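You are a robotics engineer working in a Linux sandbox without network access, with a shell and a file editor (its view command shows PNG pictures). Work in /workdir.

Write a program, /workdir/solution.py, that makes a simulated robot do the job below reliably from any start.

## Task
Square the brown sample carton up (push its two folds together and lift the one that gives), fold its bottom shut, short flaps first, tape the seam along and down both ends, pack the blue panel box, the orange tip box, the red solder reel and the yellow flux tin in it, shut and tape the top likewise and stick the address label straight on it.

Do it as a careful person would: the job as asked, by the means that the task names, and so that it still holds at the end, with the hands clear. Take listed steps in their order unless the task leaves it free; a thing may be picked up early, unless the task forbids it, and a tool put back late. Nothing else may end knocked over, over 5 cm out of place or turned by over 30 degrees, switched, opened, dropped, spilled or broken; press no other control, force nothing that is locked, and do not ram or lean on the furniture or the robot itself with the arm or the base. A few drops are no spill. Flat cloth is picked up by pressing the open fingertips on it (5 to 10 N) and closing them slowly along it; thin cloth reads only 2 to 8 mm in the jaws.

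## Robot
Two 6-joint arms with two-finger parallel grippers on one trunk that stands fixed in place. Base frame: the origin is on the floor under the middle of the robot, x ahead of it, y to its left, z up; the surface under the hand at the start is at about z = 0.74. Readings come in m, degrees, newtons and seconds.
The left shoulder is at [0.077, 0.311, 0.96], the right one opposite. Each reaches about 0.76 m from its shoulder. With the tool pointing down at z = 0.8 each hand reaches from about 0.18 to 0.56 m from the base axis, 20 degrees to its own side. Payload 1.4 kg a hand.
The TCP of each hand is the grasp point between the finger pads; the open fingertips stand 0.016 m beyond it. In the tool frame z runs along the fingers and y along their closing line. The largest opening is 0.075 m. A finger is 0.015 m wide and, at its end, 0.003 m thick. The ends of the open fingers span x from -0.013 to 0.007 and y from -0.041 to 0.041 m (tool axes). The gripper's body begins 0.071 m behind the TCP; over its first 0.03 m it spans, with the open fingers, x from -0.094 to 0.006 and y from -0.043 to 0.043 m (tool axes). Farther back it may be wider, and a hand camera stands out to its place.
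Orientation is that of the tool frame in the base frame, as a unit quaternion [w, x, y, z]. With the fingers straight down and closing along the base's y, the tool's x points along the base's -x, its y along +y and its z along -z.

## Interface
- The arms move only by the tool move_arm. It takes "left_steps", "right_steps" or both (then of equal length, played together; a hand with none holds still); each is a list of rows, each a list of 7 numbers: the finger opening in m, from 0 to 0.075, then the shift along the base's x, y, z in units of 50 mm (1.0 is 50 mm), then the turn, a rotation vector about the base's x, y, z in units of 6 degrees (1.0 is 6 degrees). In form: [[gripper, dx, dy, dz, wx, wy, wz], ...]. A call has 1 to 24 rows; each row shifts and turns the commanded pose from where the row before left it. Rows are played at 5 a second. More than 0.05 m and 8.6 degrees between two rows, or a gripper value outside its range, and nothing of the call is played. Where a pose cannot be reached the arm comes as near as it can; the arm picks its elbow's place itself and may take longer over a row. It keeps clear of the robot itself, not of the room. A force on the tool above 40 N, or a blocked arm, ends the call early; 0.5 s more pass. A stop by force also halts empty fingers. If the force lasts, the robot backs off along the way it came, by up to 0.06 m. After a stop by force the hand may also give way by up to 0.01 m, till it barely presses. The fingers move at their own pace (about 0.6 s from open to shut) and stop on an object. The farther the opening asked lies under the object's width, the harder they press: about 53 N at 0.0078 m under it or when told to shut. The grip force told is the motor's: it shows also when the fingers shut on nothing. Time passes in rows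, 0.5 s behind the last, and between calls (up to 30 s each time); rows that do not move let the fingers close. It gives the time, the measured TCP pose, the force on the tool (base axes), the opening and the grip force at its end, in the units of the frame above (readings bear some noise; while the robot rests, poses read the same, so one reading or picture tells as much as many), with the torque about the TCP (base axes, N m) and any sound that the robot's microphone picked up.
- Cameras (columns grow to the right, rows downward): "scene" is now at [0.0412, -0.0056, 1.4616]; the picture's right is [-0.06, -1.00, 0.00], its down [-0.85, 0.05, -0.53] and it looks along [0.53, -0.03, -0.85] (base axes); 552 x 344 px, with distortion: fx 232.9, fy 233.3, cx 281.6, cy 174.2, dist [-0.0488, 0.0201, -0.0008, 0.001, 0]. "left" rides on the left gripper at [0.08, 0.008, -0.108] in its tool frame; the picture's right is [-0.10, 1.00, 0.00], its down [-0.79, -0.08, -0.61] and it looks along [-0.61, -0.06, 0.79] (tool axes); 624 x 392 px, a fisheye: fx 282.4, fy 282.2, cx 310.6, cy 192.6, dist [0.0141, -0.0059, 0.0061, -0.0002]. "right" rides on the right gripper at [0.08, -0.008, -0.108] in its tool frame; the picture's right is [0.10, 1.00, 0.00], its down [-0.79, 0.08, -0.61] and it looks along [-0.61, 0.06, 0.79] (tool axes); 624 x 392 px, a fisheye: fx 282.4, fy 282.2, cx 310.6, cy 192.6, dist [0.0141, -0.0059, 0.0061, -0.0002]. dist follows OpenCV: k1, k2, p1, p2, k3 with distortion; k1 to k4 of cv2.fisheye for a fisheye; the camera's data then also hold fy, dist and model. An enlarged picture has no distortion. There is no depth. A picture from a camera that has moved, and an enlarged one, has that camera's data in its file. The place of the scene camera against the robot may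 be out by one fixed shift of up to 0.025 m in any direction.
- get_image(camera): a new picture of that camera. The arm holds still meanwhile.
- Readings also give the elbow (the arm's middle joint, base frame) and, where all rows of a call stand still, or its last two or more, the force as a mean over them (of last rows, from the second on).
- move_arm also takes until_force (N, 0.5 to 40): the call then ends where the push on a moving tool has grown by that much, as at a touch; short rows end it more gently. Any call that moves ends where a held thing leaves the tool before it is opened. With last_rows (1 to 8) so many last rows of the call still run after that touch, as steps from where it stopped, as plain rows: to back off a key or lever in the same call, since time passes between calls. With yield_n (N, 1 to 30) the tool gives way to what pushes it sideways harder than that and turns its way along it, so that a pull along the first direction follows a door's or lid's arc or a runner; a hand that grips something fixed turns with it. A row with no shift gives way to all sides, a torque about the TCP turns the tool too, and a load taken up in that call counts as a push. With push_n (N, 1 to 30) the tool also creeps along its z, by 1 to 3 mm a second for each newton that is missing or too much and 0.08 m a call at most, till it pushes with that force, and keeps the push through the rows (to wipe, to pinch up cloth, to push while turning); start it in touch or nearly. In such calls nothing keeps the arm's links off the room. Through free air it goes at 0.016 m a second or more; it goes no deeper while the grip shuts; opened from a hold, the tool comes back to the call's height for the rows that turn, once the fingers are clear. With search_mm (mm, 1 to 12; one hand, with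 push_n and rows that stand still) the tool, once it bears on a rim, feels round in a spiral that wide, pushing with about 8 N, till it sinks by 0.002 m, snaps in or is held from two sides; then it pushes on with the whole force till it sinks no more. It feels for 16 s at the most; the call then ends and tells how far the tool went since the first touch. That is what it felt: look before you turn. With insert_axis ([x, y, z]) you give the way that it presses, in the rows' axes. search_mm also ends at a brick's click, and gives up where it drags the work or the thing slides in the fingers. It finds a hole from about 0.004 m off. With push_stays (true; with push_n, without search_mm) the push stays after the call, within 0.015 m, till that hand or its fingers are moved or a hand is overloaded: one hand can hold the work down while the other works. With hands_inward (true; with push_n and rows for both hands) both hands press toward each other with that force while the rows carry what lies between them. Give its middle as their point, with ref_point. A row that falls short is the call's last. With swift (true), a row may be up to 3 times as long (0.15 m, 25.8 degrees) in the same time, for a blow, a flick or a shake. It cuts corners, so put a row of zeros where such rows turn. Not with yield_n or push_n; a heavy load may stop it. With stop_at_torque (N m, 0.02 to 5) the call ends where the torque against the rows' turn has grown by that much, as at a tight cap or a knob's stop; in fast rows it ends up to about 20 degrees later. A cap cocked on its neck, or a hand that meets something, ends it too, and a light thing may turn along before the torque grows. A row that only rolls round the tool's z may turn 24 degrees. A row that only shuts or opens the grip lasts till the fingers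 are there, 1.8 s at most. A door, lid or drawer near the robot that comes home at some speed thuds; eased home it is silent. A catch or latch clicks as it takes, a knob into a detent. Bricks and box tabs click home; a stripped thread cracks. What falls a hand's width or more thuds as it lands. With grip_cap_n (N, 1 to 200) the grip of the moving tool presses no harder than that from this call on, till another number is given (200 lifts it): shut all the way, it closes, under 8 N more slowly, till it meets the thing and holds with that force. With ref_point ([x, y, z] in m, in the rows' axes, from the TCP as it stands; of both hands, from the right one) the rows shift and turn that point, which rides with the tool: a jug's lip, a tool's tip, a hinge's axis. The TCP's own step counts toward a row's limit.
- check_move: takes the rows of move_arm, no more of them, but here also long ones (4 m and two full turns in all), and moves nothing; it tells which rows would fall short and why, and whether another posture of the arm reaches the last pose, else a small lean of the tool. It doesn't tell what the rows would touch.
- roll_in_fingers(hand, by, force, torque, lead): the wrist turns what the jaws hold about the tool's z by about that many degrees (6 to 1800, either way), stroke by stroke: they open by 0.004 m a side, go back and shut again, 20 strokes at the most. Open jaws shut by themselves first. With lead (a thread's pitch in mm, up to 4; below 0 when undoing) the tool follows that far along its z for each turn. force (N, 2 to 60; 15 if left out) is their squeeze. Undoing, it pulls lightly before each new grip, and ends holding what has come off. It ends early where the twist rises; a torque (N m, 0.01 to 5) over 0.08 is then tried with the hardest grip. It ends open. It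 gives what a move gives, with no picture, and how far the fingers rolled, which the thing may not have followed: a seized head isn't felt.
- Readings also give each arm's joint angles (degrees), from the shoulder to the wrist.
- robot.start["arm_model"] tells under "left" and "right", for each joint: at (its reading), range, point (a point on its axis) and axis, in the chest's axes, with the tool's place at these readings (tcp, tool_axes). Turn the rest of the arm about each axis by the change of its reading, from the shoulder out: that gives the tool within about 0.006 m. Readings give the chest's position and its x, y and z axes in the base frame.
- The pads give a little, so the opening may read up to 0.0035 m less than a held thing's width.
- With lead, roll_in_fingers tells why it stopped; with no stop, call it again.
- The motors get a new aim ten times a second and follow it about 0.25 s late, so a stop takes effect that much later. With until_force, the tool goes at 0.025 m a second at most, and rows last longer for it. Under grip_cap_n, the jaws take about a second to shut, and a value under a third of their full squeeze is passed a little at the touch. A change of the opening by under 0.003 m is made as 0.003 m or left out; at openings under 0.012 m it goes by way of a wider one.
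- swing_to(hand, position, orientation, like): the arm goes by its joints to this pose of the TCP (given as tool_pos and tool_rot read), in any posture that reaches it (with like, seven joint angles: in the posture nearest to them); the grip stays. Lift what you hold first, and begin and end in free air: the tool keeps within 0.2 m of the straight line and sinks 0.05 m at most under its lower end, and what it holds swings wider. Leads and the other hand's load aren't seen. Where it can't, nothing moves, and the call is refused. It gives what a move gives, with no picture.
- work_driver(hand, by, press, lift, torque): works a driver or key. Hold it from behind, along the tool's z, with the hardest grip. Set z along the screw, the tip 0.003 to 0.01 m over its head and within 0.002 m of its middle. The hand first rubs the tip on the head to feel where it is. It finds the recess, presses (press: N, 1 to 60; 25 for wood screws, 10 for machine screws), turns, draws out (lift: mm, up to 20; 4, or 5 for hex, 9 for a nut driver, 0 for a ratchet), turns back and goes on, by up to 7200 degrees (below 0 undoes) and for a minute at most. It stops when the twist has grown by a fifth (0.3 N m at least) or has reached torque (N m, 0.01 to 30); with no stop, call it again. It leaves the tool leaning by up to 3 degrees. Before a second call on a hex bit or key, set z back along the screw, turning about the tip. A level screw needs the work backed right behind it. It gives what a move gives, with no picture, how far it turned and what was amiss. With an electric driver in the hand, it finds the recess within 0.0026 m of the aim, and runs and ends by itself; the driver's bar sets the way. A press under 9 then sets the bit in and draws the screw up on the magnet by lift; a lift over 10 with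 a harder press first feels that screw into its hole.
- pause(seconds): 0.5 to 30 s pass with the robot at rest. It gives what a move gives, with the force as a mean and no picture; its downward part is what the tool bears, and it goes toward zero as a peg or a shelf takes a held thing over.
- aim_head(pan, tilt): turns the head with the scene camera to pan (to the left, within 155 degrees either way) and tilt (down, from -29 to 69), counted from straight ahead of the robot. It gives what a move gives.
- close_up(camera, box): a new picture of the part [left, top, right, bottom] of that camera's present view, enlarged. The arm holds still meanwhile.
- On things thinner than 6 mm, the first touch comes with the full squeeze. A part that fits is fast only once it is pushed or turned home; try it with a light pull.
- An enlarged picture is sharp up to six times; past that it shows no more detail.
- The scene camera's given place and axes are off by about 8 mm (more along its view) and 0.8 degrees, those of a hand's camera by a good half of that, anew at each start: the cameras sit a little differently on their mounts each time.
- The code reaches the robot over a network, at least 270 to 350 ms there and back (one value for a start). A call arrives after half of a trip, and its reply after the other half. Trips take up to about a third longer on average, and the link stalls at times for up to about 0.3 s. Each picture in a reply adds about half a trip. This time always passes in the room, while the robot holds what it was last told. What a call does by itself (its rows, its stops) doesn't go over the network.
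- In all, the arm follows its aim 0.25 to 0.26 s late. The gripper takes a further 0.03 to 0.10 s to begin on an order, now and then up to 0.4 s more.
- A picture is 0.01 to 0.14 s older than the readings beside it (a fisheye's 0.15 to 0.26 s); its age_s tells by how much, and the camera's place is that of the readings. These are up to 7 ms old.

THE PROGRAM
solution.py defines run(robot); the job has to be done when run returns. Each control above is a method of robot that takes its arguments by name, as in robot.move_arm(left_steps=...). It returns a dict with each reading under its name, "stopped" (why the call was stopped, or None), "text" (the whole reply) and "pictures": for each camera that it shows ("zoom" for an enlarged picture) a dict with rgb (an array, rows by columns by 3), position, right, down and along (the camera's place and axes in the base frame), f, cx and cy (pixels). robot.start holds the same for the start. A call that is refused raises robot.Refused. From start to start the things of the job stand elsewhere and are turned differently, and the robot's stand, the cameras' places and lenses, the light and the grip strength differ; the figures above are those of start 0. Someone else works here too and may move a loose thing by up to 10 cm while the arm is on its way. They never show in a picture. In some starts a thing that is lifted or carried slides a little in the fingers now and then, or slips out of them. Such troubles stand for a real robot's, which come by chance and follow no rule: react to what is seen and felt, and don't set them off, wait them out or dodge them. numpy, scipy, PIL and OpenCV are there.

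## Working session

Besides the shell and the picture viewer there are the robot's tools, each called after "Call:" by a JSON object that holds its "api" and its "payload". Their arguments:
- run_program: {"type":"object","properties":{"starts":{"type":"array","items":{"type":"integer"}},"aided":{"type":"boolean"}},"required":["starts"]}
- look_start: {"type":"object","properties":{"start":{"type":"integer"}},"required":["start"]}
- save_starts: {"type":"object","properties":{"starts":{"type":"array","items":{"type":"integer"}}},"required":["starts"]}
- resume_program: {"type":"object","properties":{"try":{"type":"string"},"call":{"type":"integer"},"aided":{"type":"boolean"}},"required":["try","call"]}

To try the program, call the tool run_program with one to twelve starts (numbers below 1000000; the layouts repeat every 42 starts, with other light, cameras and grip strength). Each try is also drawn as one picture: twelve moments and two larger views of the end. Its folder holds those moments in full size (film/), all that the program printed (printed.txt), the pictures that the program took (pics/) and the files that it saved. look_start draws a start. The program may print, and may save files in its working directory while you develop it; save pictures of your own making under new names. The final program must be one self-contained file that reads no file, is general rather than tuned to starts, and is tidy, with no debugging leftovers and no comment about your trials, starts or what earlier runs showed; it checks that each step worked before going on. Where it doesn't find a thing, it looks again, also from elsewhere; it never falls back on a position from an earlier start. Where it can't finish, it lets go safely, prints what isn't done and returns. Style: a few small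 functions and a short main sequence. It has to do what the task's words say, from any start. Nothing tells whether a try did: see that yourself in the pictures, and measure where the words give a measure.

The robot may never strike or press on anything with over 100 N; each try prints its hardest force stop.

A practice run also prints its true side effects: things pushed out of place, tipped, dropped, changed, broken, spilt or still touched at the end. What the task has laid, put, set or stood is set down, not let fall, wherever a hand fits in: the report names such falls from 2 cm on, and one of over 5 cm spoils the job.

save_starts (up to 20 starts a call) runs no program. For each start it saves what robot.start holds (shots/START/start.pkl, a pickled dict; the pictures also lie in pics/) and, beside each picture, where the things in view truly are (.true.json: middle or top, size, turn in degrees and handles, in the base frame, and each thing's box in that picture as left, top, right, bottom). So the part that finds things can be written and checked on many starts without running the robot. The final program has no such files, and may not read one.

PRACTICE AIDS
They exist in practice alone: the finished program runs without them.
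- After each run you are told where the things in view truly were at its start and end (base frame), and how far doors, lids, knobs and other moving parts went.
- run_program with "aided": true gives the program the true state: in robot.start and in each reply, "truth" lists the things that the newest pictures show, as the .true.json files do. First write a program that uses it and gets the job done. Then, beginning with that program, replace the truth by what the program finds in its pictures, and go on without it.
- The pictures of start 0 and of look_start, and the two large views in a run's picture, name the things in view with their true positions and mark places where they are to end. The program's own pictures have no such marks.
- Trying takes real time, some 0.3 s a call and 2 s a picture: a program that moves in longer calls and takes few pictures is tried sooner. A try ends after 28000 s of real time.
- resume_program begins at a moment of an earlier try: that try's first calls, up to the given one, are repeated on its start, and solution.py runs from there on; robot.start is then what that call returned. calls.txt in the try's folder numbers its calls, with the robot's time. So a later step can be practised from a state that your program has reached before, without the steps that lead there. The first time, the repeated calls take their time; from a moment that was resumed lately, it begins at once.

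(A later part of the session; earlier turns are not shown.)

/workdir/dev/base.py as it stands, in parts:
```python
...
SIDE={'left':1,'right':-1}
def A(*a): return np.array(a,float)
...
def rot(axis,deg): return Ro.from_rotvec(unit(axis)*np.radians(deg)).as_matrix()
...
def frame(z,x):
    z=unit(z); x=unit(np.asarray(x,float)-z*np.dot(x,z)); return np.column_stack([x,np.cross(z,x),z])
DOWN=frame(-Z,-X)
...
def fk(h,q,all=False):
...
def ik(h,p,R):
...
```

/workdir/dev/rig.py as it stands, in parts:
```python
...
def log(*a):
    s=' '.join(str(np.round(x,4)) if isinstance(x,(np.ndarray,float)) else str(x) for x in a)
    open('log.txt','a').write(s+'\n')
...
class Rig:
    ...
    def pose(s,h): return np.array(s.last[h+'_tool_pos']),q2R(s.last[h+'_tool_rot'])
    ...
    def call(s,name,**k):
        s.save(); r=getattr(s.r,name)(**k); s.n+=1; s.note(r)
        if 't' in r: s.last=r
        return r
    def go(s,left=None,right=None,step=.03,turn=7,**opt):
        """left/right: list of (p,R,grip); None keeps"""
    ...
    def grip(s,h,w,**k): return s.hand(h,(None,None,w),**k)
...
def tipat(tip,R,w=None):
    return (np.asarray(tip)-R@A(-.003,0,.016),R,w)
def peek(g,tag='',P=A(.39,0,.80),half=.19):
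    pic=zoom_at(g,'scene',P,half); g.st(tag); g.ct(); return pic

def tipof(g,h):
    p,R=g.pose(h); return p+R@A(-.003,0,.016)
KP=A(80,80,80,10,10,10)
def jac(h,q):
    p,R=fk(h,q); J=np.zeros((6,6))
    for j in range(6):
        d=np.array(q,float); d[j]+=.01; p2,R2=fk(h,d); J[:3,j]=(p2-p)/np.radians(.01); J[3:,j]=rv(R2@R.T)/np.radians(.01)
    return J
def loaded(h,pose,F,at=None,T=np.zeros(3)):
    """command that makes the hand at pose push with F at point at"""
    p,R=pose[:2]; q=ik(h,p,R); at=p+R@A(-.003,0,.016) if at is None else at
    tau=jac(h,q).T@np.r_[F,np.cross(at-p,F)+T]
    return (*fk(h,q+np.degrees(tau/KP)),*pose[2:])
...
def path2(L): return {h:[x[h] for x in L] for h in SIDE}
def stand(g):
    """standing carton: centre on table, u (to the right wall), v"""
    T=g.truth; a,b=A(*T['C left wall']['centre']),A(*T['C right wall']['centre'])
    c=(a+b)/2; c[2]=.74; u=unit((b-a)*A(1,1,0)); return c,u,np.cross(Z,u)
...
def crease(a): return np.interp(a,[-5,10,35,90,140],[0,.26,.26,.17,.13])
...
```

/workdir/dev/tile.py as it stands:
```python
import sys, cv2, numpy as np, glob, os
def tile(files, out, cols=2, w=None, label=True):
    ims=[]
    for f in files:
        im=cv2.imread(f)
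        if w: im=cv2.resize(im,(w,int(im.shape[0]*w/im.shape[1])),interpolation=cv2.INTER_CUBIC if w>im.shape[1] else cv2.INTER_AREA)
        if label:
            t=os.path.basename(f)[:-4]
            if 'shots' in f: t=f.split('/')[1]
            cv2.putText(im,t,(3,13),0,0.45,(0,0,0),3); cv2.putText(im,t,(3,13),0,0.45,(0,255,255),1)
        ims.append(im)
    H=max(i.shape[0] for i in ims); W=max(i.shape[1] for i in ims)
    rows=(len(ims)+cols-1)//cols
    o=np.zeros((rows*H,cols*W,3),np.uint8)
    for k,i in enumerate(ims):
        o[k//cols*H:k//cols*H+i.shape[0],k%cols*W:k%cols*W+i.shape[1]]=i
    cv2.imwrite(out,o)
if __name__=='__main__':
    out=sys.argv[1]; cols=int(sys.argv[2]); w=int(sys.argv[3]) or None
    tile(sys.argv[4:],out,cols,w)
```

View /workdir/runs/002_start0/pics/001_zoom.png

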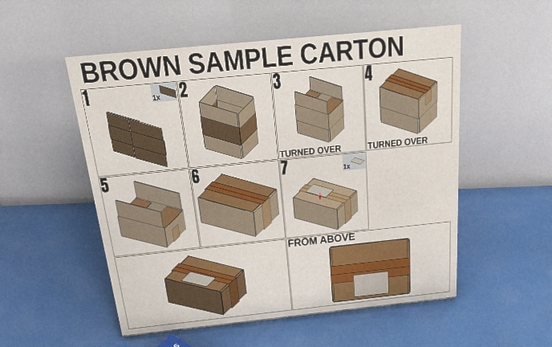

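View /workdir/runs/026_start0/pics/155_zoom.png

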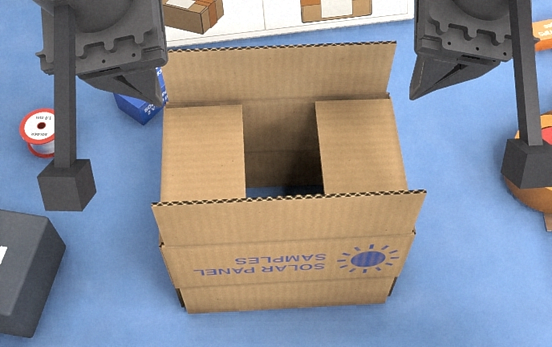

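```bash
cd /workdir; python3 dev/tile.py view/a.png 3 520 runs/002_start0/pics/00[2-8]_zoom.png; cat shots/0/pics/000_scene.true.json
```

```text
{"time_s": 0.0, "things": [{"name": "brown sample carton", "centre": [0.383, 0.045, 0.742], "size": [0.22, 0.096, 0.004], "yaw": -84.0, "tilt": 0, "foot_top_z": [0.74, 0.743]}, {"name": "blue panel box", "centre": [0.605, 0.133, 0.759], "size": [0.08, 0.046, 0.038], "yaw": -42.0, "tilt": 0, "foot_top_z": [0.74, 0.778], "box": [223, 136, 247, 162]}, {"name": "brown sample carton inside", "top": [0.341, 0.041, 0.818], "size": [0.208, 0.138], "yaw": -84.0}, {"name": "orange tip box", "centre": [0.675, -0.425, 0.752], "size": [0.1, 0.032, 0.024], "yaw": 100.0, "tilt": 0, "foot_top_z": [0.74, 0.764], "box": [361, 122, 389, 136]}, {"name": "red solder reel", "centre": [0.546, 0.259, 0.756], "size": [0.052, 0.052, 0.032], "yaw": 84.0, "tilt": 0, "foot_top_z": [0.74, 0.772], "box": [191, 156, 209, 172]}, {"name": "yellow flux tin", "centre": [0.498, -0.507, 0.755], "size": [0.048, 0.048, 0.03], "yaw": 174.0, "tilt": 0, "foot_top_z": [0.74, 0.77], "box": [402, 157, 419, 172]}, {"name": "address label", "centre": [0.324, 0.3, 0.815], "size": [0.062, 0.1, 0.0], "yaw": -103.0, "tilt": 0, "foot_top_z": [0.814, 0.816], "box": [154, 199, 187, 235]}, {"name": "label feeder", "centre": [0.356, 0.293, 0.777], "size": [0.12, 0.118, 0.075], "yaw": -103.0, "tilt": 0, "foot_top_z": [0.74, 0.815], "box": [150, 187, 207, 234]}, {"name": "red tape gun", "centre": [0.419, -0.306, 0.769], "size": [0.307, 0.125, 0.058], "yaw": 10.0, "tilt": 0, "foot_top_z": [0.74, 0.798], "handles": [[0.33, -0.339, 0.769]], "box": [340, 142, 394, 228]}, {"name": "brown sample carton right bottom flap", "centre": [0.32, -0.148, 0.744], "handles": [[0.288, -0.127, 0.744]],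 "moves": "turns", "axis": [-0.1, 0.99, -0.03], "pivot": [0.358, -0.144, 0.744], "now": -0.0, "shut_open": [90.0, 0.0]}, {"name": "brown sample carton back bottom flap", "centre": [0.313, -0.113, 0.751], "handles": [[0.287, -0.152, 0.751]], "moves": "turns", "axis": [0.1, -0.99, 0.0], "pivot": [0.351, -0.109, 0.751], "now": 0.0, "shut_open": [90.0, 0.0], "box": [275, 204, 346, 237]}, {"name": "brown sample carton right wall", "centre": [0.402, -0.139, 0.744], "moves": "turns", "axis": [-0.99, -0.1, 0.0], "pivot": [0.394, -0.064, 0.743], "now": 2.0, "shut_open": [90.0, 0.0]}]}
```

View /workdir/view/a.png

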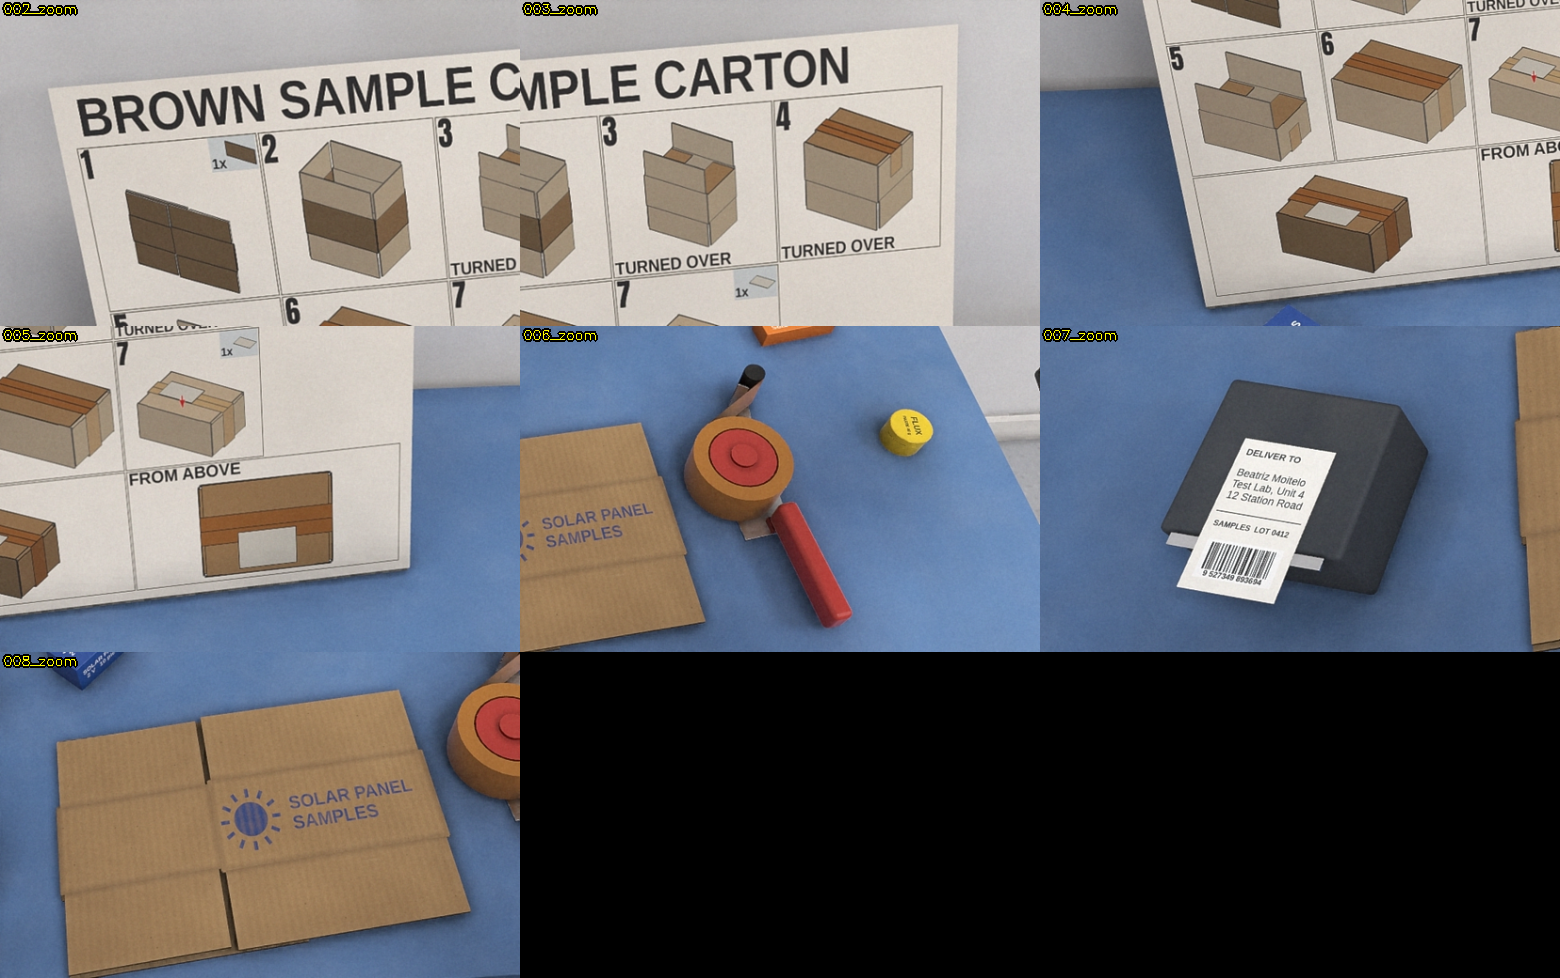

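```bash
cd /workdir; cat >> dev/rig.py <<'EOF'
def ori(n,lean,tilt,xdir):
    """tool down, tip leaning toward n by lean and toward -xdir by tilt; tool x near xdir"""
    return rot(np.cross(Z,n),-lean)@rot(np.cross(Z,-xdir),-tilt)@frame(-Z,xdir)
def longg(c,u,zh,a,r,k=1,inpl=2.5,off=0,M=1.5,dz=0):
    o={}; v=np.cross(Z,u); t=np.radians(a)
    for h,s in SIDE.items():
        n=-s*v; nn=np.cos(t)*n-np.sin(t)*Z; e=np.sin(t)*n+np.cos(t)*Z
        R=ori(n,22+min(a,90)/9,28,-u) if h=='left' else ori(n,30+min(a,90)/9,0,u)
        o[h]=loaded(h,tipat(A(*c[:2],zh+dz)-.0765*n+r*e-(.005+off)*nn,R,0),k*(nn*M*crease(a)/r-e*inpl*np.interp(a,[0,10,45,80],[0,1,.6,0])))
    return o
EOF
cat > /tmp/t.py <<'EOF'
exec(open('/workdir/dev/base.py').read()); exec(open('/workdir/dev/rig.py').read())
c=A(.39,-.02,.74)
for yaw in (-45,-30):
  u=rot(Z,yaw)@X; v=np.cross(Z,u)
  for a,k,off,dz in ((0,0,.025,.05),(0,0,0,0),(20,1,0,0),(60,1,0,0),(95,1,0,0)):
    print(yaw,a,[np.round(ik(h,*p[:2])) for h,p in longg(c,u,.9125,a,.06,k=k,off=off,dz=dz).items()])
for yaw in (-90,-45,-30):
  u=rot(Z,yaw)@X; v=np.cross(Z,u)
  for z in (.27,.225):
    print(ik('left',*tipat(c+.0765*v+z*Z,ori(v,0,45,-u))[:2]), ik('right',*tipat(c-.0765*v+z*Z,ori(v,0,30,u if 0 else -u))[:2]),ik('right',*tipat(c-.0765*v+z*Z,ori(v,0,-30,u))[:2]))
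EOF
python3 /tmp/t.py
```

```text
-45 0 [array([ 21.,  40.,  41.,  79.,  61., -13.]), array([ 46., -16., 113.,  53.,  91., -89.])]
-45 0 [array([ 24.,  32.,  66.,  61.,  62., -10.]), array([ 46., -11., 120.,  41.,  91., -89.])]
-45 20 [array([28., 32., 71., 62., 57., -6.]), array([ 46.,  -7., 120.,  33.,  89., -90.])]
-45 60 [array([29., 30., 80., 51., 58., -2.]), array([ 46.,  -1., 124.,  25.,  89., -89.])]
-45 95 [array([29., 31., 87., 41., 57., -1.]), array([ 46.,   2., 131.,  13.,  90., -88.])]
-30 0 [array([21., 22., 69., 61., 66.,  2.]), array([  33.,  -15.,  112.,   56.,   77., -113.])]
-30 0 [array([25., 20., 84., 47., 68.,  6.]), array([  36.,  -11.,  120.,   43.,   78., -111.])]
-30 20 [array([28., 21., 87., 47., 64., 10.]), array([  38.,   -7.,  119.,   36.,   76., -110.])]
-30 60 [array([30., 21., 94., 39., 65., 14.]), array([  39.,   -2.,  124.,   28.,   77., -107.])]
-30 95 [array([ 30.,  23., 101.,  28.,  64.,  16.]), array([  39.,    2.,  131.,   16.,   77., -106.])]
[ 28.4318  39.6783  47.6096  67.2523  51.551  -52.5595] None None
[ 28.4318  37.0093  62.4551  55.0758  51.551  -52.5595] [ 52.9375  45.3761  43.4188 115.9413 107.5383 146.8121] None
[31.9204  9.9053 93.6644 32.1833 80.7919 -9.3294] [ 48.2723  20.3078  70.9177  90.662  119.9461  93.7772] [ 59.4296  23.525   76.0152  88.6468 118.9619 -73.4526]
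[ 31.9204  10.7376 102.9472  22.0681  80.7919  -9.3294] [ 48.2723  18.949   83.0754  79.8631 119.9461  93.7772] [ 59.4296  23.6846  86.0247  78.4776 118.9619 -73.4526]
[35.8812  5.0613 99.2924 30.7976 94.155   4.166 ] [ 44.7648  13.9887  79.4103  77.974  118.8441  72.5423] [ 56.6919  12.4378  90.5208  75.1332 119.9449 -93.8184]
[ 35.8812   6.029  108.5119  20.6103  94.155    4.166 ] [ 44.7648  13.0706  90.8313  67.4712 118.8441  72.5423] [ 56.6919  13.1688  99.8827  65.0404 119.9449 -93.8184]
```

```bash
cd /workdir; cat > dev/e14.py <<'EOF'
def run(robot):
    g=Rig(robot); P=A(.39,-.02,.88); zh=.9125
    c,u,v=stand(g) if 'C left wall' in g.truth else (A(.388,-.023,.74),-Y,X)
    pin=lambda c,u,z,w: tipat(c+.0765*np.cross(Z,u)+z*Z,ori(np.cross(Z,u),0,40,-u),w)
    g.go(right=(A(.3,-.25,1.06),rot(Y,-30)@DOWN,0),left=[pin(c,u,.29,.04),pin(c,u,.222,.04)]); g.grip('left',0)
    c2=A(.39,-.02,.74)
    g.go(left=[pin(c+(c2-c)*t,rot(Z,45*t)@u,.222,0) for t in np.linspace(0,1,6)],step=.01,turn=3)
    g.grip('left',.04); u=rot(Z,45)@u; g.go(left=pin(c2,u,.29,.04)); peek(g,'turned',P,.17)
    c,u,v=stand(g); g.mem['c']=c,u
    Lf=lambda a,r=.06,**k: longg(c,u,zh,a,r,**k)
    g.go(**path2([Lf(0,k=0,off=.025,dz=.05),Lf(0,k=0,off=.025),Lf(0,k=0)]),step=.015); peek(g,'l0',P,.17)
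    for L in ([10,20,30],[45,60],[75,90,97]):
        g.go(**path2([Lf(a,.06 if a<70 else .055) for a in L]),step=.008); peek(g,'l%d'%L[-1],P,.17)
    g.call('pause',seconds=25)
    g.go(**path2([Lf(a,k=0,off=.012) for a in (80,55,30)]+[Lf(0,k=0,off=.025,dz=.05)]),step=.012); peek(g,'out',P,.17)
EOF
dev/state 26 115; dev/mk dev/_state.py dev/e14.py
```

```text
11:05:30
```

Call:
{"api": "resume_program", "payload": {"try": "026_start0", "call": 115, "aided": true}}

```text
start 0: the program ran to its end; ended at 308 s after 18 calls; force stops 0; side effects: none; picture: runs/029_start0/film.png
truly, at the start (base frame, m): brown sample carton middle [0.383, 0.045, 0.742], turned -84.0 degrees; blue panel box middle [0.605, 0.133, 0.759], turned -42.0 degrees; brown sample carton inside top [0.341, 0.041, 0.818], turned -84.0 degrees; orange tip box middle [0.675, -0.425, 0.752], turned 100.0 degrees; red solder reel middle [0.546, 0.259, 0.756], turned 84.0 degrees; yellow flux tin middle [0.498, -0.507, 0.755], turned 174.0 degrees; address label middle [0.324, 0.3, 0.815], turned -103.0 degrees; label feeder middle [0.356, 0.293, 0.777], turned -103.0 degrees; red tape gun middle [0.419, -0.306, 0.769], turned 10.0 degrees; brown sample carton right bottom flap middle [0.32, -0.148, 0.744], turned to -0.0 degrees (shut 90.0, open 0.0); brown sample carton back bottom flap middle [0.313, -0.113, 0.751], turned to 0.0 degrees (shut 90.0, open 0.0); brown sample carton right wall middle [0.402, -0.139, 0.744], turned to 2.0 degrees (shut 90.0, open 0.0)
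truly, at the end (base frame, m): brown sample carton middle [0.336, -0.069, 0.864], turned -43.0 degrees; blue panel box middle [0.605, 0.133, 0.759], turned -42.0 degrees; brown sample carton inside top [0.388, -0.013, 0.906], turned -43.0 degrees; orange tip box middle [0.675, -0.425, 0.752], turned 100.0 degrees; red solder reel middle [0.546, 0.259, 0.756], turned 84.0 degrees; yellow flux tin middle [0.498, -0.507, 0.755], turned 174.0 degrees; address label middle [0.324, 0.3, 0.815], turned -103.0 degrees; brown sample carton back bottom flap middle [0.439, 0.044, 0.95], turned to 1.3 degrees (shut 90.0, open 0.0); brown sample carton front bottom flap middle [0.337, -0.068, 0.95], turned to 1.4 degrees (shut 90.0, open 0.0); brown sample carton back wall middle [0.44, 0.044, 0.863], turned to 89.8 degrees (shut 90.0, open 0.0); brown sample carton left bottom flap middle [0.334, 0.038, 0.908], turned to 89.1 degrees (shut 90.0, open 0.0); brown sample carton right bottom flap middle [0.442, -0.062, 0.909], turned to 87.7 degrees (shut 90.0, open 0.0); brown sample carton left wall middle [0.306, 0.063, 0.864], turned to 90.2 degrees (shut 90.0, open 0.0); brown sample carton right wall middle [0.47, -0.088, 0.864], turned to 90.2 degrees (shut 90.0, open 0.0); brown sample carton front top flap middle [0.333, -0.072, 0.778], turned to -5.8 degrees (shut 90.0, open 0.0); brown sample carton back top flap middle [0.436, 0.04, 0.777], turned to 8.6 degrees (shut 90.0, open 0.0)
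truly, parts that move: brown sample carton right bottom flap turns from 90 (shut) to 0 (open) degrees: -0 at the start, -0 to 88.5 on the way, 87.7 at the end; brown sample carton back bottom flap turns from 90 (shut) to 0 (open) degrees: 0 at the start, -0.4 to 14 on the way, 1.3 at the end; brown sample carton right wall turns from 90 (shut) to 0 (open) degrees: 2 at the start, 2 to 90.4 on the way, 90.2 at the end; brown sample carton left bottom flap turns from 90 (shut) to 0 (open) degrees: 90 at the start, 89.1 to 90 on the way, 89.1 at the end; brown sample carton front bottom flap turns from 90 (shut) to 0 (open) degrees: 0.1 at the start, 0.1 to 9.5 on the way, 1.4 at the end; brown sample carton left wall turns from 90 (shut) to 0 (open) degrees: 90.4 at the start, 87.4 to 90.4 on the way, 90.2 at the end; brown sample carton back wall turns from 90 (shut) to 0 (open) degrees: 89.6 at the start, 89.6 to 92.6 on the way, 89.8 at the end; brown sample carton right top flap turns from 90 (shut) to 0 (open) degrees: 0.1 at the start, 0.1 to 0.1 on the way, 0.1 at the end
```

```bash
cd /workdir; cat $(dev/last)/log.txt; dev/v 3 460
```

```text
#121 t=260.2 turned L [0.4316 0.0436 1.0405] e [-4  1  0] F [-2  0 -2] w 0.0396 R [ 0.2995 -0.2506  1.0563] e [-1 -1 -4] F [0 1 1] w 0.0
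    C [0.328, -0.067, 0.864] -45.0 90 [0.22, 0.096, 0.004] bbf=0 btf=0 bw=92 fbf=0 lbf=89 ltf=0 lw=87 rbf=88 rw=87
#124 t=267.4 l0 L [0.4355 0.0537 0.9841] e [-3  1  0] F [ 3 -1  1] w 0.0 R [ 0.3208 -0.0841  0.9828] e [-3 -4 -4] F [-1 -1 -1] w 0.0
    C [0.328, -0.067, 0.864] -45.0 90 [0.22, 0.096, 0.004] bbf=0 btf=0 bw=92 fbf=0 ftf=0 lbf=89 lw=87 rbf=88 rw=87
#126 t=270.8 l30 L [0.4192 0.0413 0.9751] e [28 15 13] F [4 4 5] w 0.0 R [ 0.3298 -0.0737  0.9611] e [-15 -22 -11] F [-5 -5  2] w 0.0
    C [0.325, -0.07, 0.864] -44.0 90 [0.22, 0.096, 0.004] bbf=14 btf=1 bw=92 fbf=9 ftf=0 lbf=89 lw=87 rbf=88 rw=87
#128 t=273.3 l60 L [0.4276 0.0413 0.9541] e [41 21 16] F [6 7 7] w 0.0 R [ 0.3299 -0.0773  0.9304] e [-20 -28  -7] F [-8 -6 10] w 0.0
    C [0.326, -0.07, 0.864] -44.0 90 [0.22, 0.096, 0.004] bbf=11 btf=2 bw=92 fbf=1 ftf=0 lbf=89 lw=87 rbf=88 rw=87
#130 t=276.3 l97 L [0.4523 0.0529 0.9282] e [57 30 26] F [ 7 10 10] w 0.0 R [ 0.343  -0.0632  0.9214] e [-3 -7 27] F [-15 -12  22] w 0.0
    C [0.342, -0.054, 0.861] -44.0 90 [0.22, 0.096, 0.004] bbf=5 btf=19 bw=92 fbf=1 ftf=-17 lbf=89 lw=87 rbf=88 rw=87
#133 t=307.1 out L [0.4519 0.0704 1.0368] e [-5  0  3] F [-2  1 -2] w 0.0 R [ 0.3054 -0.1008  1.0321] e [-1 -3 -4] F [1 0 1] w 0.0
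    C [0.336, -0.069, 0.864] -43.0 90 [0.22, 0.096, 0.004] bbf=1 btf=8 bw=89 fbf=1 ftf=-5 lbf=89 lw=90 rbf=87 rw=90
```

View /workdir/view/a.png

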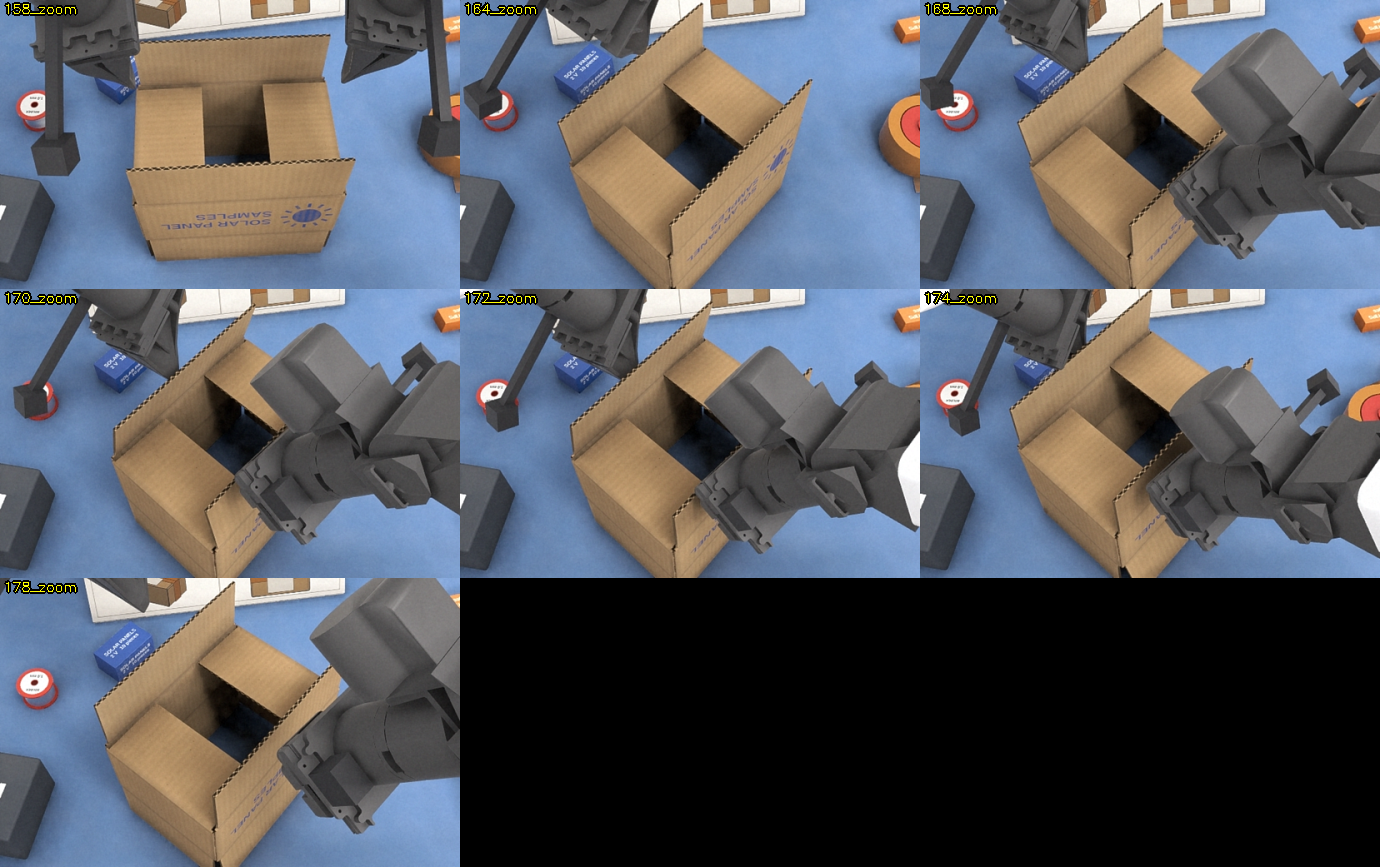

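```bash
cd /workdir; cat >> dev/rig.py <<'EOF'
def tipforce(h,pose,dq):
    p,R=pose[:2]; J=jac(h,ik(h,p,R)); d=R@A(-.003,0,.016); Jt=J[:3]+np.cross(J[3:].T,d).T
    return np.linalg.lstsq(Jt.T,KP*np.radians(dq),rcond=None)[0]
def track(g,ways,tol=.004,cap=14,reps=4,gain=.8,fresh=False,verbose=True,**opt):
    """ways: list of {hand: pose}; the command runs ahead of the wish by what the arm was seen to lag"""
    B=g.mem.setdefault('bias',{})
    if fresh: B.clear()
    for w in ways:
        for i in range(reps):
            q={h:ik(h,*w[h][:2]) for h in w}
            g.go(**{h:(*fk(h,q[h]+B.get(h,0)),w[h][2]) for h in w},**{'step':.012,**opt})
            err={h:tipof(g,h)-w[h][0]-w[h][1]@A(-.003,0,.016) for h in w}; full=False
            for h in w:
                b=B.get(h,0)+gain*(q[h]-ik(h,*g.pose(h))); f=np.linalg.norm(tipforce(h,w[h],b))
                B[h]=b*min(1,cap/max(f,1e-6)); full|=f>cap
            if max(map(np.linalg.norm,err.values()))<tol: break
        if verbose: log('  tr',i+1,*[x for h in w for x in (h[0],np.round(err[h]*1000).astype(int),np.round(tipforce(h,w[h],B[h]),1))])
    return not full
def longt(c,u,zh,a,r,off=0,dz=0):
    o={}; v=np.cross(Z,u); t=np.radians(a)
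    for h,s in SIDE.items():
        n=-s*v; nn=np.cos(t)*n-np.sin(t)*Z; e=np.sin(t)*n+np.cos(t)*Z
        R=ori(n,22+min(a,90)/9,28,-u) if h=='left' else ori(n,30+min(a,90)/9,0,u)
        o[h]=tipat(A(*c[:2],zh+dz)-.0765*n+r*e-(.005+off)*nn,R,0)
    return o
EOF
cat > dev/e15.py <<'EOF'
def run(robot):
    g=Rig(robot); P=A(.39,-.02,.88); zh=.9125
    c,u=g.mem['c']
    Lf=lambda a,r=.06,**k: longt(c,u,zh,a,r,**k)
    for L in ([0,10,20],[30,40],[50,60],[70,80],[88,93]):
        track(g,[Lf(a,.06 if a<70 else .055) for a in L]); peek(g,'l%d'%L[-1],P,.17)
    g.call('pause',seconds=25); peek(g,'held',P,.17)
    g.go(**path2([Lf(a,off=.012) for a in (80,55,30)]+[Lf(0,off=.025,dz=.05)]),step=.012); peek(g,'out',P,.17)
EOF
dev/state 29 124; dev/mk dev/_state.py dev/e15.py
```

```text
11:07:27
```

Call:
{"api": "resume_program", "payload": {"try": "029_start0", "call": 124, "aided": true}}

```text
start 0: the program ran to its end; ended at 333 s after 37 calls; force stops 0; side effects: none; picture: runs/030_start0/film.png
truly, at the start (base frame, m): brown sample carton middle [0.383, 0.045, 0.742], turned -84.0 degrees; blue panel box middle [0.605, 0.133, 0.759], turned -42.0 degrees; brown sample carton inside top [0.341, 0.041, 0.818], turned -84.0 degrees; orange tip box middle [0.675, -0.425, 0.752], turned 100.0 degrees; red solder reel middle [0.546, 0.259, 0.756], turned 84.0 degrees; yellow flux tin middle [0.498, -0.507, 0.755], turned 174.0 degrees; address label middle [0.324, 0.3, 0.815], turned -103.0 degrees; label feeder middle [0.356, 0.293, 0.777], turned -103.0 degrees; red tape gun middle [0.419, -0.306, 0.769], turned 10.0 degrees; brown sample carton right bottom flap middle [0.32, -0.148, 0.744], turned to -0.0 degrees (shut 90.0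, open 0.0); brown sample carton back bottom flap middle [0.313, -0.113, 0.751], turned to 0.0 degrees (shut 90.0, open 0.0); brown sample carton right wall middle [0.402, -0.139, 0.744], turned to 2.0 degrees (shut 90.0, open 0.0)
truly, at the end (base frame, m): brown sample carton middle [0.329, -0.07, 0.864], turned -44.0 degrees; blue panel box middle [0.605, 0.133, 0.759], turned -42.0 degrees; brown sample carton inside top [0.382, -0.014, 0.906], turned -44.0 degrees; orange tip box middle [0.675, -0.425, 0.752], turned 100.0 degrees; red solder reel middle [0.546, 0.259, 0.756], turned 84.0 degrees; yellow flux tin middle [0.498, -0.507, 0.755], turned 174.0 degrees; address label middle [0.324, 0.3, 0.815], turned -103.0 degrees; brown sample carton front bottom flap middle [0.35, -0.048, 0.935], turned to 53.3 degrees (shut 90.0, open 0.0); brown sample carton back bottom flap middle [0.418, 0.016, 0.935], turned to 53.3 degrees (shut 90.0, open 0.0); brown sample carton back wall middle [0.439, 0.038, 0.864], turned to 91.9 degrees (shut 90.0, open 0.0); brown sample carton left bottom flap middle [0.33, 0.034, 0.908], turned to 89.9 degrees (shut 90.0, open 0.0); brown sample carton right bottom flap middle [0.438, -0.066, 0.909], turned to 88.5 degrees (shut 90.0, open 0.0); brown sample carton left wall middle [0.304, 0.062, 0.864], turned to 88.1 degrees (shut 90.0, open 0.0); brown sample carton right wall middle [0.465, -0.094, 0.864], turned to 88.1 degrees (shut 90.0, open 0.0); brown sample carton front top flap middle [0.329, -0.07, 0.778], turned to 0.3 degrees (shut 90.0, open 0.0); brown sample carton back top flap middle [0.439, 0.037, 0.778], turned to 1.0 degrees (shut 90.0, open 0.0)
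truly, parts that move: brown sample carton right bottom flap turns from 90 (shut) to 0 (open) degrees: -0 at the start, -0 to 90 on the way, 88.5 at the end; brown sample carton back bottom flap turns from 90 (shut) to 0 (open) degrees: 0 at the start, -0.4 to 90.3 on the way, 53.3 at the end; brown sample carton right wall turns from 90 (shut) to 0 (open) degrees: 2 at the start, 2 to 90.4 on the way, 88.1 at the end; brown sample carton left bottom flap turns from 90 (shut) to 0 (open) degrees: 90 at the start, 89.8 to 90 on the way, 89.9 at the end; brown sample carton front bottom flap turns from 90 (shut) to 0 (open) degrees: 0.1 at the start, 0.1 to 90.3 on the way, 53.3 at the end; brown sample carton left wall turns from 90 (shut) to 0 (open) degrees: 90.4 at the start, 87.4 to 90.4 on the way, 88.1 at the end; brown sample carton back wall turns from 90 (shut) to 0 (open) degrees: 89.6 at the start, 89.6 to 92.6 on the way, 91.9 at the end; brown sample carton right top flap turns from 90 (shut) to 0 (open) degrees: 0.1 at the start, 0.1 to 0.1 on the way, 0.1 at the end
```

```bash
cd /workdir; cat $(dev/last)/log.txt; dev/v 4 380
```

```text
  tr 2 l [-1  0  0] [ 3.5 -1.7 -0.8] r [-1  0  0] [ 8.1  5.6 -2.3]
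  tr 3 l [ 2  2 -1] [ 3.2 -3.5 -1.1] r [-1 -1 -2] [ 8.4  5.9 -1.8]
  tr 4 l [3 2 0] [ 0.6 -6.3 -2.6] r [-2 -2 -1] [10.3  8.5 -4.3]
#134 t=277.7 l20 L [0.4272 0.041  0.9822] e [18 18  0] F [-3  6 -1] w 0.0 R [ 0.3366 -0.0678  0.9829] e [-13 -17 -10] F [-3 -3  3] w 0.0
    C [0.329, -0.069, 0.864] -44.0 90 [0.22, 0.096, 0.004] bbf=11 btf=0 bw=92 fbf=11 ftf=0 lbf=89 lw=87 rbf=88 rw=87
  tr 2 l [3 1 1] [-0.1 -8.4 -4.2] r [-1 -3 -1] [10.3  8.2 -4.7]
  tr 1 l [ 0 -1  0] [-0.8 -7.6 -4.1] r [-2 -4  0] [10.1  8.3 -5. ]
#138 t=281.8 l40 L [0.4118 0.0247 0.9735] e [26 20  3] F [8 5 4] w 0.0 R [ 0.3495 -0.0565  0.9748] e [-13 -19  -8] F [-5 -4  4] w 0.0
    C [0.329, -0.07, 0.864] -44.0 90 [0.22, 0.096, 0.004] bbf=37 btf=0 bw=92 fbf=33 ftf=0 lbf=89 lw=87 rbf=88 rw=87
  tr 1 l [ 0 -1  0] [-1.2 -7.3 -3.8] r [-2 -2 -1] [10.2  8.1 -5.2]
  tr 1 l [1 0 1] [-1.1 -7.6 -4. ] r [-1 -2  0] [10.1  8.1 -5.4]
#141 t=284.5 l60 L [0.4023 0.0152 0.9587] e [28 18  3] F [9 3 3] w 0.0 R [ 0.3598 -0.0454  0.9594] e [-11 -16  -6] F [-5 -4  5] w 0.0
    C [0.329, -0.07, 0.864] -44.0 90 [0.22, 0.096, 0.004] bbf=59 btf=0 bw=92 fbf=58 ftf=0 lbf=89 lw=87 rbf=88 rw=87
  tr 4 l [-4 -5  2] [ 0.5 -5.  -6.4] r [1 1 2] [10.2  7.8 -5.6]
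  tr 2 l [-2 -3  1] [ 0.7 -3.4 -6.8] r [2 1 3] [ 9.7  7.6 -6.6]
#148 t=291.6 l80 L [0.3971 0.0101 0.9385] e [16 -3 20] F [1 1 4] w 0.0 R [ 0.3652 -0.0396  0.9423] e [ 0 -3  8] F [-4 -2  4] w 0.0
    C [0.33, -0.068, 0.864] -44.0 90 [0.22, 0.096, 0.004] bbf=82 btf=2 bw=92 fbf=79 ftf=0 lbf=89 lw=87 rbf=89 rw=87
  tr 4 l [-1 -2  1] [ 0.9 -1.5 -6.6] r [2 3 3] [ 8.7  7.  -7. ]
  tr 4 l [ 0 -1  4] [  2.   -4.1 -10.7] r [2 2 5] [ 8.6  7.1 -8.4]
#157 t=301.1 l93 L [0.3977 0.0109 0.9293] e [ 15 -14  37] F [3 1 9] w 0.0 R [ 0.3669 -0.0375  0.9317] e [12 10 26] F [-2 -1  8] w 0.0
    C [0.33, -0.068, 0.864] -44.0 90 [0.22, 0.096, 0.004] bbf=90 btf=2 bw=92 fbf=90 ftf=-1 lbf=90 lw=87 rbf=90 rw=87
#159 t=327.4 held L [0.3976 0.0109 0.9294] e [ 15 -14  37] F [ 3  1 10] w 0.0 R [ 0.3669 -0.0375  0.9318] e [12 10 26] F [-1 -1  6] w 0.0
    C [0.331, -0.068, 0.864] -44.0 90 [0.22, 0.096, 0.004] bbf=90 btf=2 bw=92 fbf=90 ftf=-1 lbf=90 lw=87 rbf=90 rw=87
#161 t=332.4 out L [0.4529 0.0712 1.0365] e [-4  0  2] F [-6  3 -4] w 0.0 R [ 0.3043 -0.0999  1.0316] e [-2 -2 -5] F [-1 -1 -1] w 0.0
    C [0.329, -0.07, 0.864] -44.0 90 [0.22, 0.096, 0.004] bbf=53 btf=1 bw=91 fbf=53 ftf=0 lbf=89 lw=88 rbf=88 rw=88
```

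View /workdir/view/a.png

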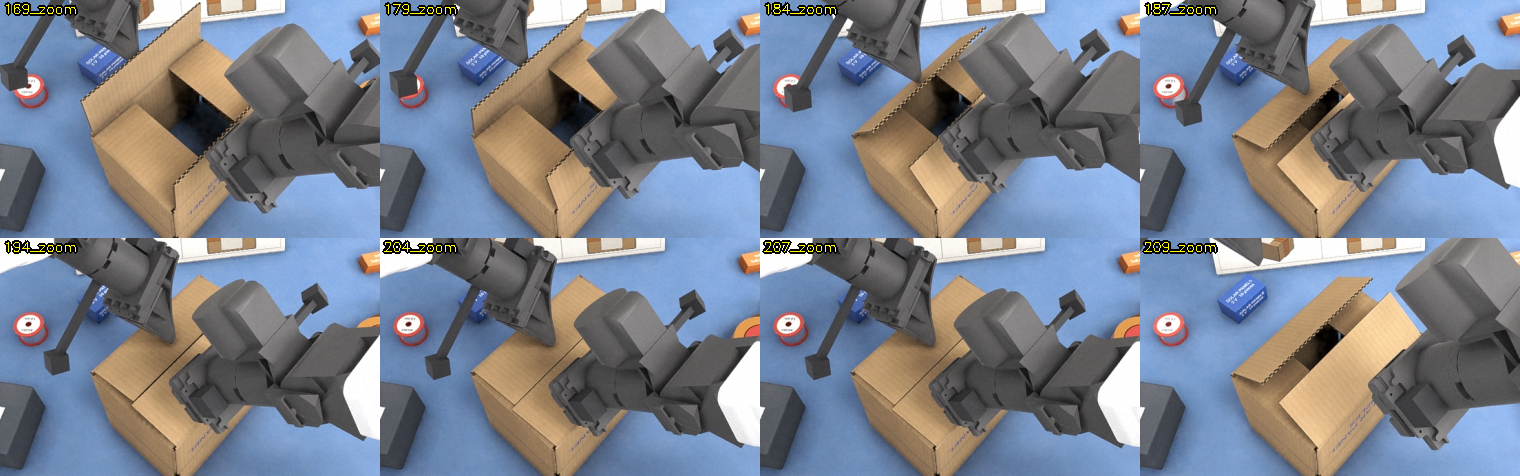

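```bash
cd /workdir; cat dev/e7.py dev/e8.py; cat dev/s1.py | head -50; ls runs/018*/pics runs/019*/pics; cat runs/018*/log.txt | cut -c1-250 | head -30
```

```text
def run(robot):
    g=Rig(robot)
    G=guntruth(g); k=ggrasp(20,0,-.085,-.002)
    a=comp(G,k)
    g.hand('right',[up(a,.12,.06),up(a,0)]); g.grip('right',0); g.st('grip')
    c=G[0]+G[1]@A(.037,.0075,0)
    def turned(d): R=rot(Z,d); return c+R@(G[0]-c),R@G[1]
    g.hand('right',[up(comp(turned(d),k),.004) for d in (15,30,45,55)],turn=4); g.st('turned')
    g.grip('right',.06); g.hand('right',up(g.cmd['right'],.12)); 
    peek(g,'t',A(.42,-.3,.78),.16); gt(g)
    G=guntruth(g); k=ggrasp(10,1,-.05,-.004); a=comp(G,k); log('ik',ik('right',*a[:2]))
    q0=ik('right',*g.cmd['right'][:2]); q1=ik('right',*up(a,.12)[:2])
    g.hand('right',[(*fk('right',q0+(q1-q0)*t),.06) for t in np.linspace(0,1,9)[1:]])
    g.hand('right',up(a,0)); g.st('at'); g.shot('right'); g.grip('right',0); g.st('grip')
    g.hand('right',up(a,.15),step=.015); peek(g,'lift',A(.42,-.3,.92),.16); gt(g); g.shot('right')
    g.call('pause',seconds=2); g.st('pause')
    g.mem['k']=k
    b=comp(gunpose(A(.39,-.10,.86),rot(Z,110)@X,20),k); log('ik',ik('right',*b[:2]))
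    q0=ik('right',*g.cmd['right'][:2]); q1=ik('right',*b[:2])
    g.hand('right',[(*fk('right',q0+(q1-q0)*t),0) for t in np.linspace(0,1,9)[1:]],turn=5)
    peek(g,'over',A(.39,-.1,.9),.2); gt(g); g.shot('right')
def run(robot):
    g=Rig(robot); k=g.mem['k']; m=rot(Z,96)@X
    T=A(.40,-.10,.78)
    jmove(g,'left',(*look_pose('left',T,.36,-62,22),.075))
    ref=g.shot('left')
    def see(tag):
        P=roller(g,k); u=project(ref,P); h=62
        g.zoom('left',[u[0]-h,u[1]-1.2*h,u[0]+h,u[1]+.8*h]); log(tag,'#',g.n,'roller',P,'F',g.force('right'),'dq',wrench(g,'right'),'C',g.truth.get('C',{}).get('centre'))
    def to(P,b,F=0*Z,**o): g.hand('right',gunhand(gunpose(P,m,b),k,F),step=.008,turn=3,**o)
    P=A(.405,-.16,.7655)
    to(P+.03*Z,20); see('above')
    to(P,20); see('touch')
    to(P,20,-6*Z); see('press')
    to(P+.05*m,20,-6*Z); see('pull5')
    to(P+.10*m,20,-6*Z); see('pull10')
    to(P+.13*m+.03*Z,20); see('lift')
import sys; sys.path.insert(0,'dev')
from base import *
import itertools
ROL=A(.141,-.05,0)
def grasp(phi,flip,gx=-.06):
    z=A(np.sin(np.radians(phi)),0,-np.cos(np.radians(phi)))
    R=frame(z,X if flip else -X)
    return A(gx,-.017,0),R
def gunpose(P,m,beta):
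    # m: moving direction, beta: lean of the handle toward m from vertical
    b=np.radians(beta); x=-(np.cos(b)*Z+np.sin(b)*m); y=np.sin(b)*Z-np.cos(b)*m
    R=np.column_stack([x,y,np.cross(x,y)]); return P-R@ROL,R
def path(c,m,top):
    o=[]
    for s,dz,b in [(-.14,-.05,-5),(-.1225,-.05,-5),(-.1225,.012,0),(0,.012,20),(.1225,.012,40),(.1225,-.05,45),(.1225,-.05,20),(.16,-.05,20)]:
        o.append(gunpose(A(*c,top+dz)+s*m,m,b))
    return o
res=[]
for flip in (0,1):
  for phi in (-30,-15,0,15,30,45,60):
    gp,gR=grasp(phi,flip); best=[]
    for psi in range(0,360,10):
        m=rot(Z,psi)@X
        for cx in np.arange(.30,.56,.04):
            for cy in np.arange(-.16,.17,.04):
                mm=99
                for top in (.914,.842):
                    for p,R in path((cx,cy),m,top):
                        mm=min(mm,margin('right',p+R@gp,R@gR))
                        if mm<-10: break
                    if mm<-10: break
                best.append((round(mm,1),psi,round(cx,2),round(cy,2)))
    best.sort(reverse=True); print(flip,phi,[tuple(map(float,b)) for b in best[:5]],flush=True)
runs/018_start0/pics:
000_left.json
000_left.png
000_right.json
000_right.png
000_scene.json
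000_scene.png
007_zoom.json
007_zoom.png
012_right.json
012_right.png
016_zoom.json
016_zoom.png
017_right.json
017_right.png
023_zoom.json
023_zoom.png
024_right.json
024_right.png

runs/019_start0/pics:
024_zoom.json
024_zoom.png
027_left.json
027_left.png
029_zoom.json
029_zoom.png
032_zoom.json
032_zoom.png
034_zoom.json
034_zoom.png
037_zoom.json
037_zoom.png
039_zoom.json
039_zoom.png
042_zoom.json
042_zoom.png
#2 t=4.3 grip L [0.2611 0.463  0.9841] e [0 0 0] F [0 0 1] w 0.0751 R [ 0.3388 -0.3374  0.7673] e [1 0 0] F [-1  0  2] w 0.0218
#3 t=8.2 turned L [0.2611 0.463  0.9841] e [0 0 0] F [-1  1  1] w 0.0751 R [ 0.421  -0.4187  0.7668] e [-4 -6 -4] F [-1  0 -1] w 0.0218
#6 t=11.2 t L [0.2611 0.463  0.9841] e [0 0 0] F [0 0 0] w 0.0751 R [ 0.4236 -0.415   0.8886] e [-1 -2 -2] F [-1  1 -1] w 0.0599
    C [0.383, 0.045, 0.742] -84.0 0 [0.22, 0.096, 0.004] bbf=0 btf=0 bw=178 rbf=0 rw=2
    gun {'name': 'red tape gun', 'centre': [0.444, -0.336, 0.769], 'size': [0.307, 0.125, 0.058], 'yaw': 62.0, 'tilt': 0, 'foot_top_z': [0.74, 0.798], 'handles': [[0.416, -0.427, 0.769]]}
ik [-23.9691  39.0818 106.9916  33.2165  80.025   94.0929]
#9 t=21.5 at L [0.2611 0.463  0.9841] e [0 0 0] F [0 0 0] w 0.0751 R [ 0.4363 -0.3885  0.7671] e [1 0 2] F [-2  0  1] w 0.0599
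#11 t=23.5 grip L [0.2611 0.463  0.9841] e [0 0 0] F [ 0  0 -1] w 0.0751 R [ 0.435  -0.3877  0.7665] e [-1  0  1] F [-1  1  1] w 0.0218
#13 t=26.4 lift L [0.2611 0.463  0.9841] e [0 0 0] F [ 1  0 -1] w 0.0751 R [ 0.4288 -0.3938  0.8997] e [ -7  -6 -15] F [ 0  0 -6] w 0.0218
    C [0.383, 0.045, 0.742] -84.0 0 [0.22, 0.096, 0.004] bbf=0 btf=0 bw=178 rbf=0 rw=2
    gun {'name': 'red tape gun', 'centre': [0.441, -0.344, 0.898], 'size': [0.307, 0.125, 0.058], 'yaw': 60.0, 'tilt': 4, 'foot_top_z': [0.859, 0.938], 'handles': [[0.41, -0.434, 0.903]]}
#15 t=30.3 pause L [0.2611 0.463  0.9841] e [0 0 0] F [0 0 0] w 0.0751 R [ 0.429  -0.3939  0.8996] e [ -7  -6 -15] F [ 1  0 -3] w 0.0218
ik [ 50.6394 -14.9296 137.6548 -21.4311 123.5724 -13.9814]
#18 t=39.5 over L [0.2611 0.463  0.9841] e [0 0 0] F [ 0  0 -1] w 0.0751 R [ 0.3751 -0.0687  1.0217] e [ -7  -2 -29] F [ 1  2 -3] w 0.0218
    C [0.383, 0.045, 0.742] -84.0 0 [0.22, 0.096, 0.004] bbf=0 btf=0 bw=178 fbf=0 ftf=0 lbf=0 lw=2
    gun {'name': 'red tape gun', 'centre': [0.386, -0.102, 0.974], 'size': [0.307, 0.125, 0.058], 'yaw': -78.0, 'tilt': 86, 'foot_top_z': [0.806, 1.141], 'handles': [[0.373, -0.055, 1.055]]}
```

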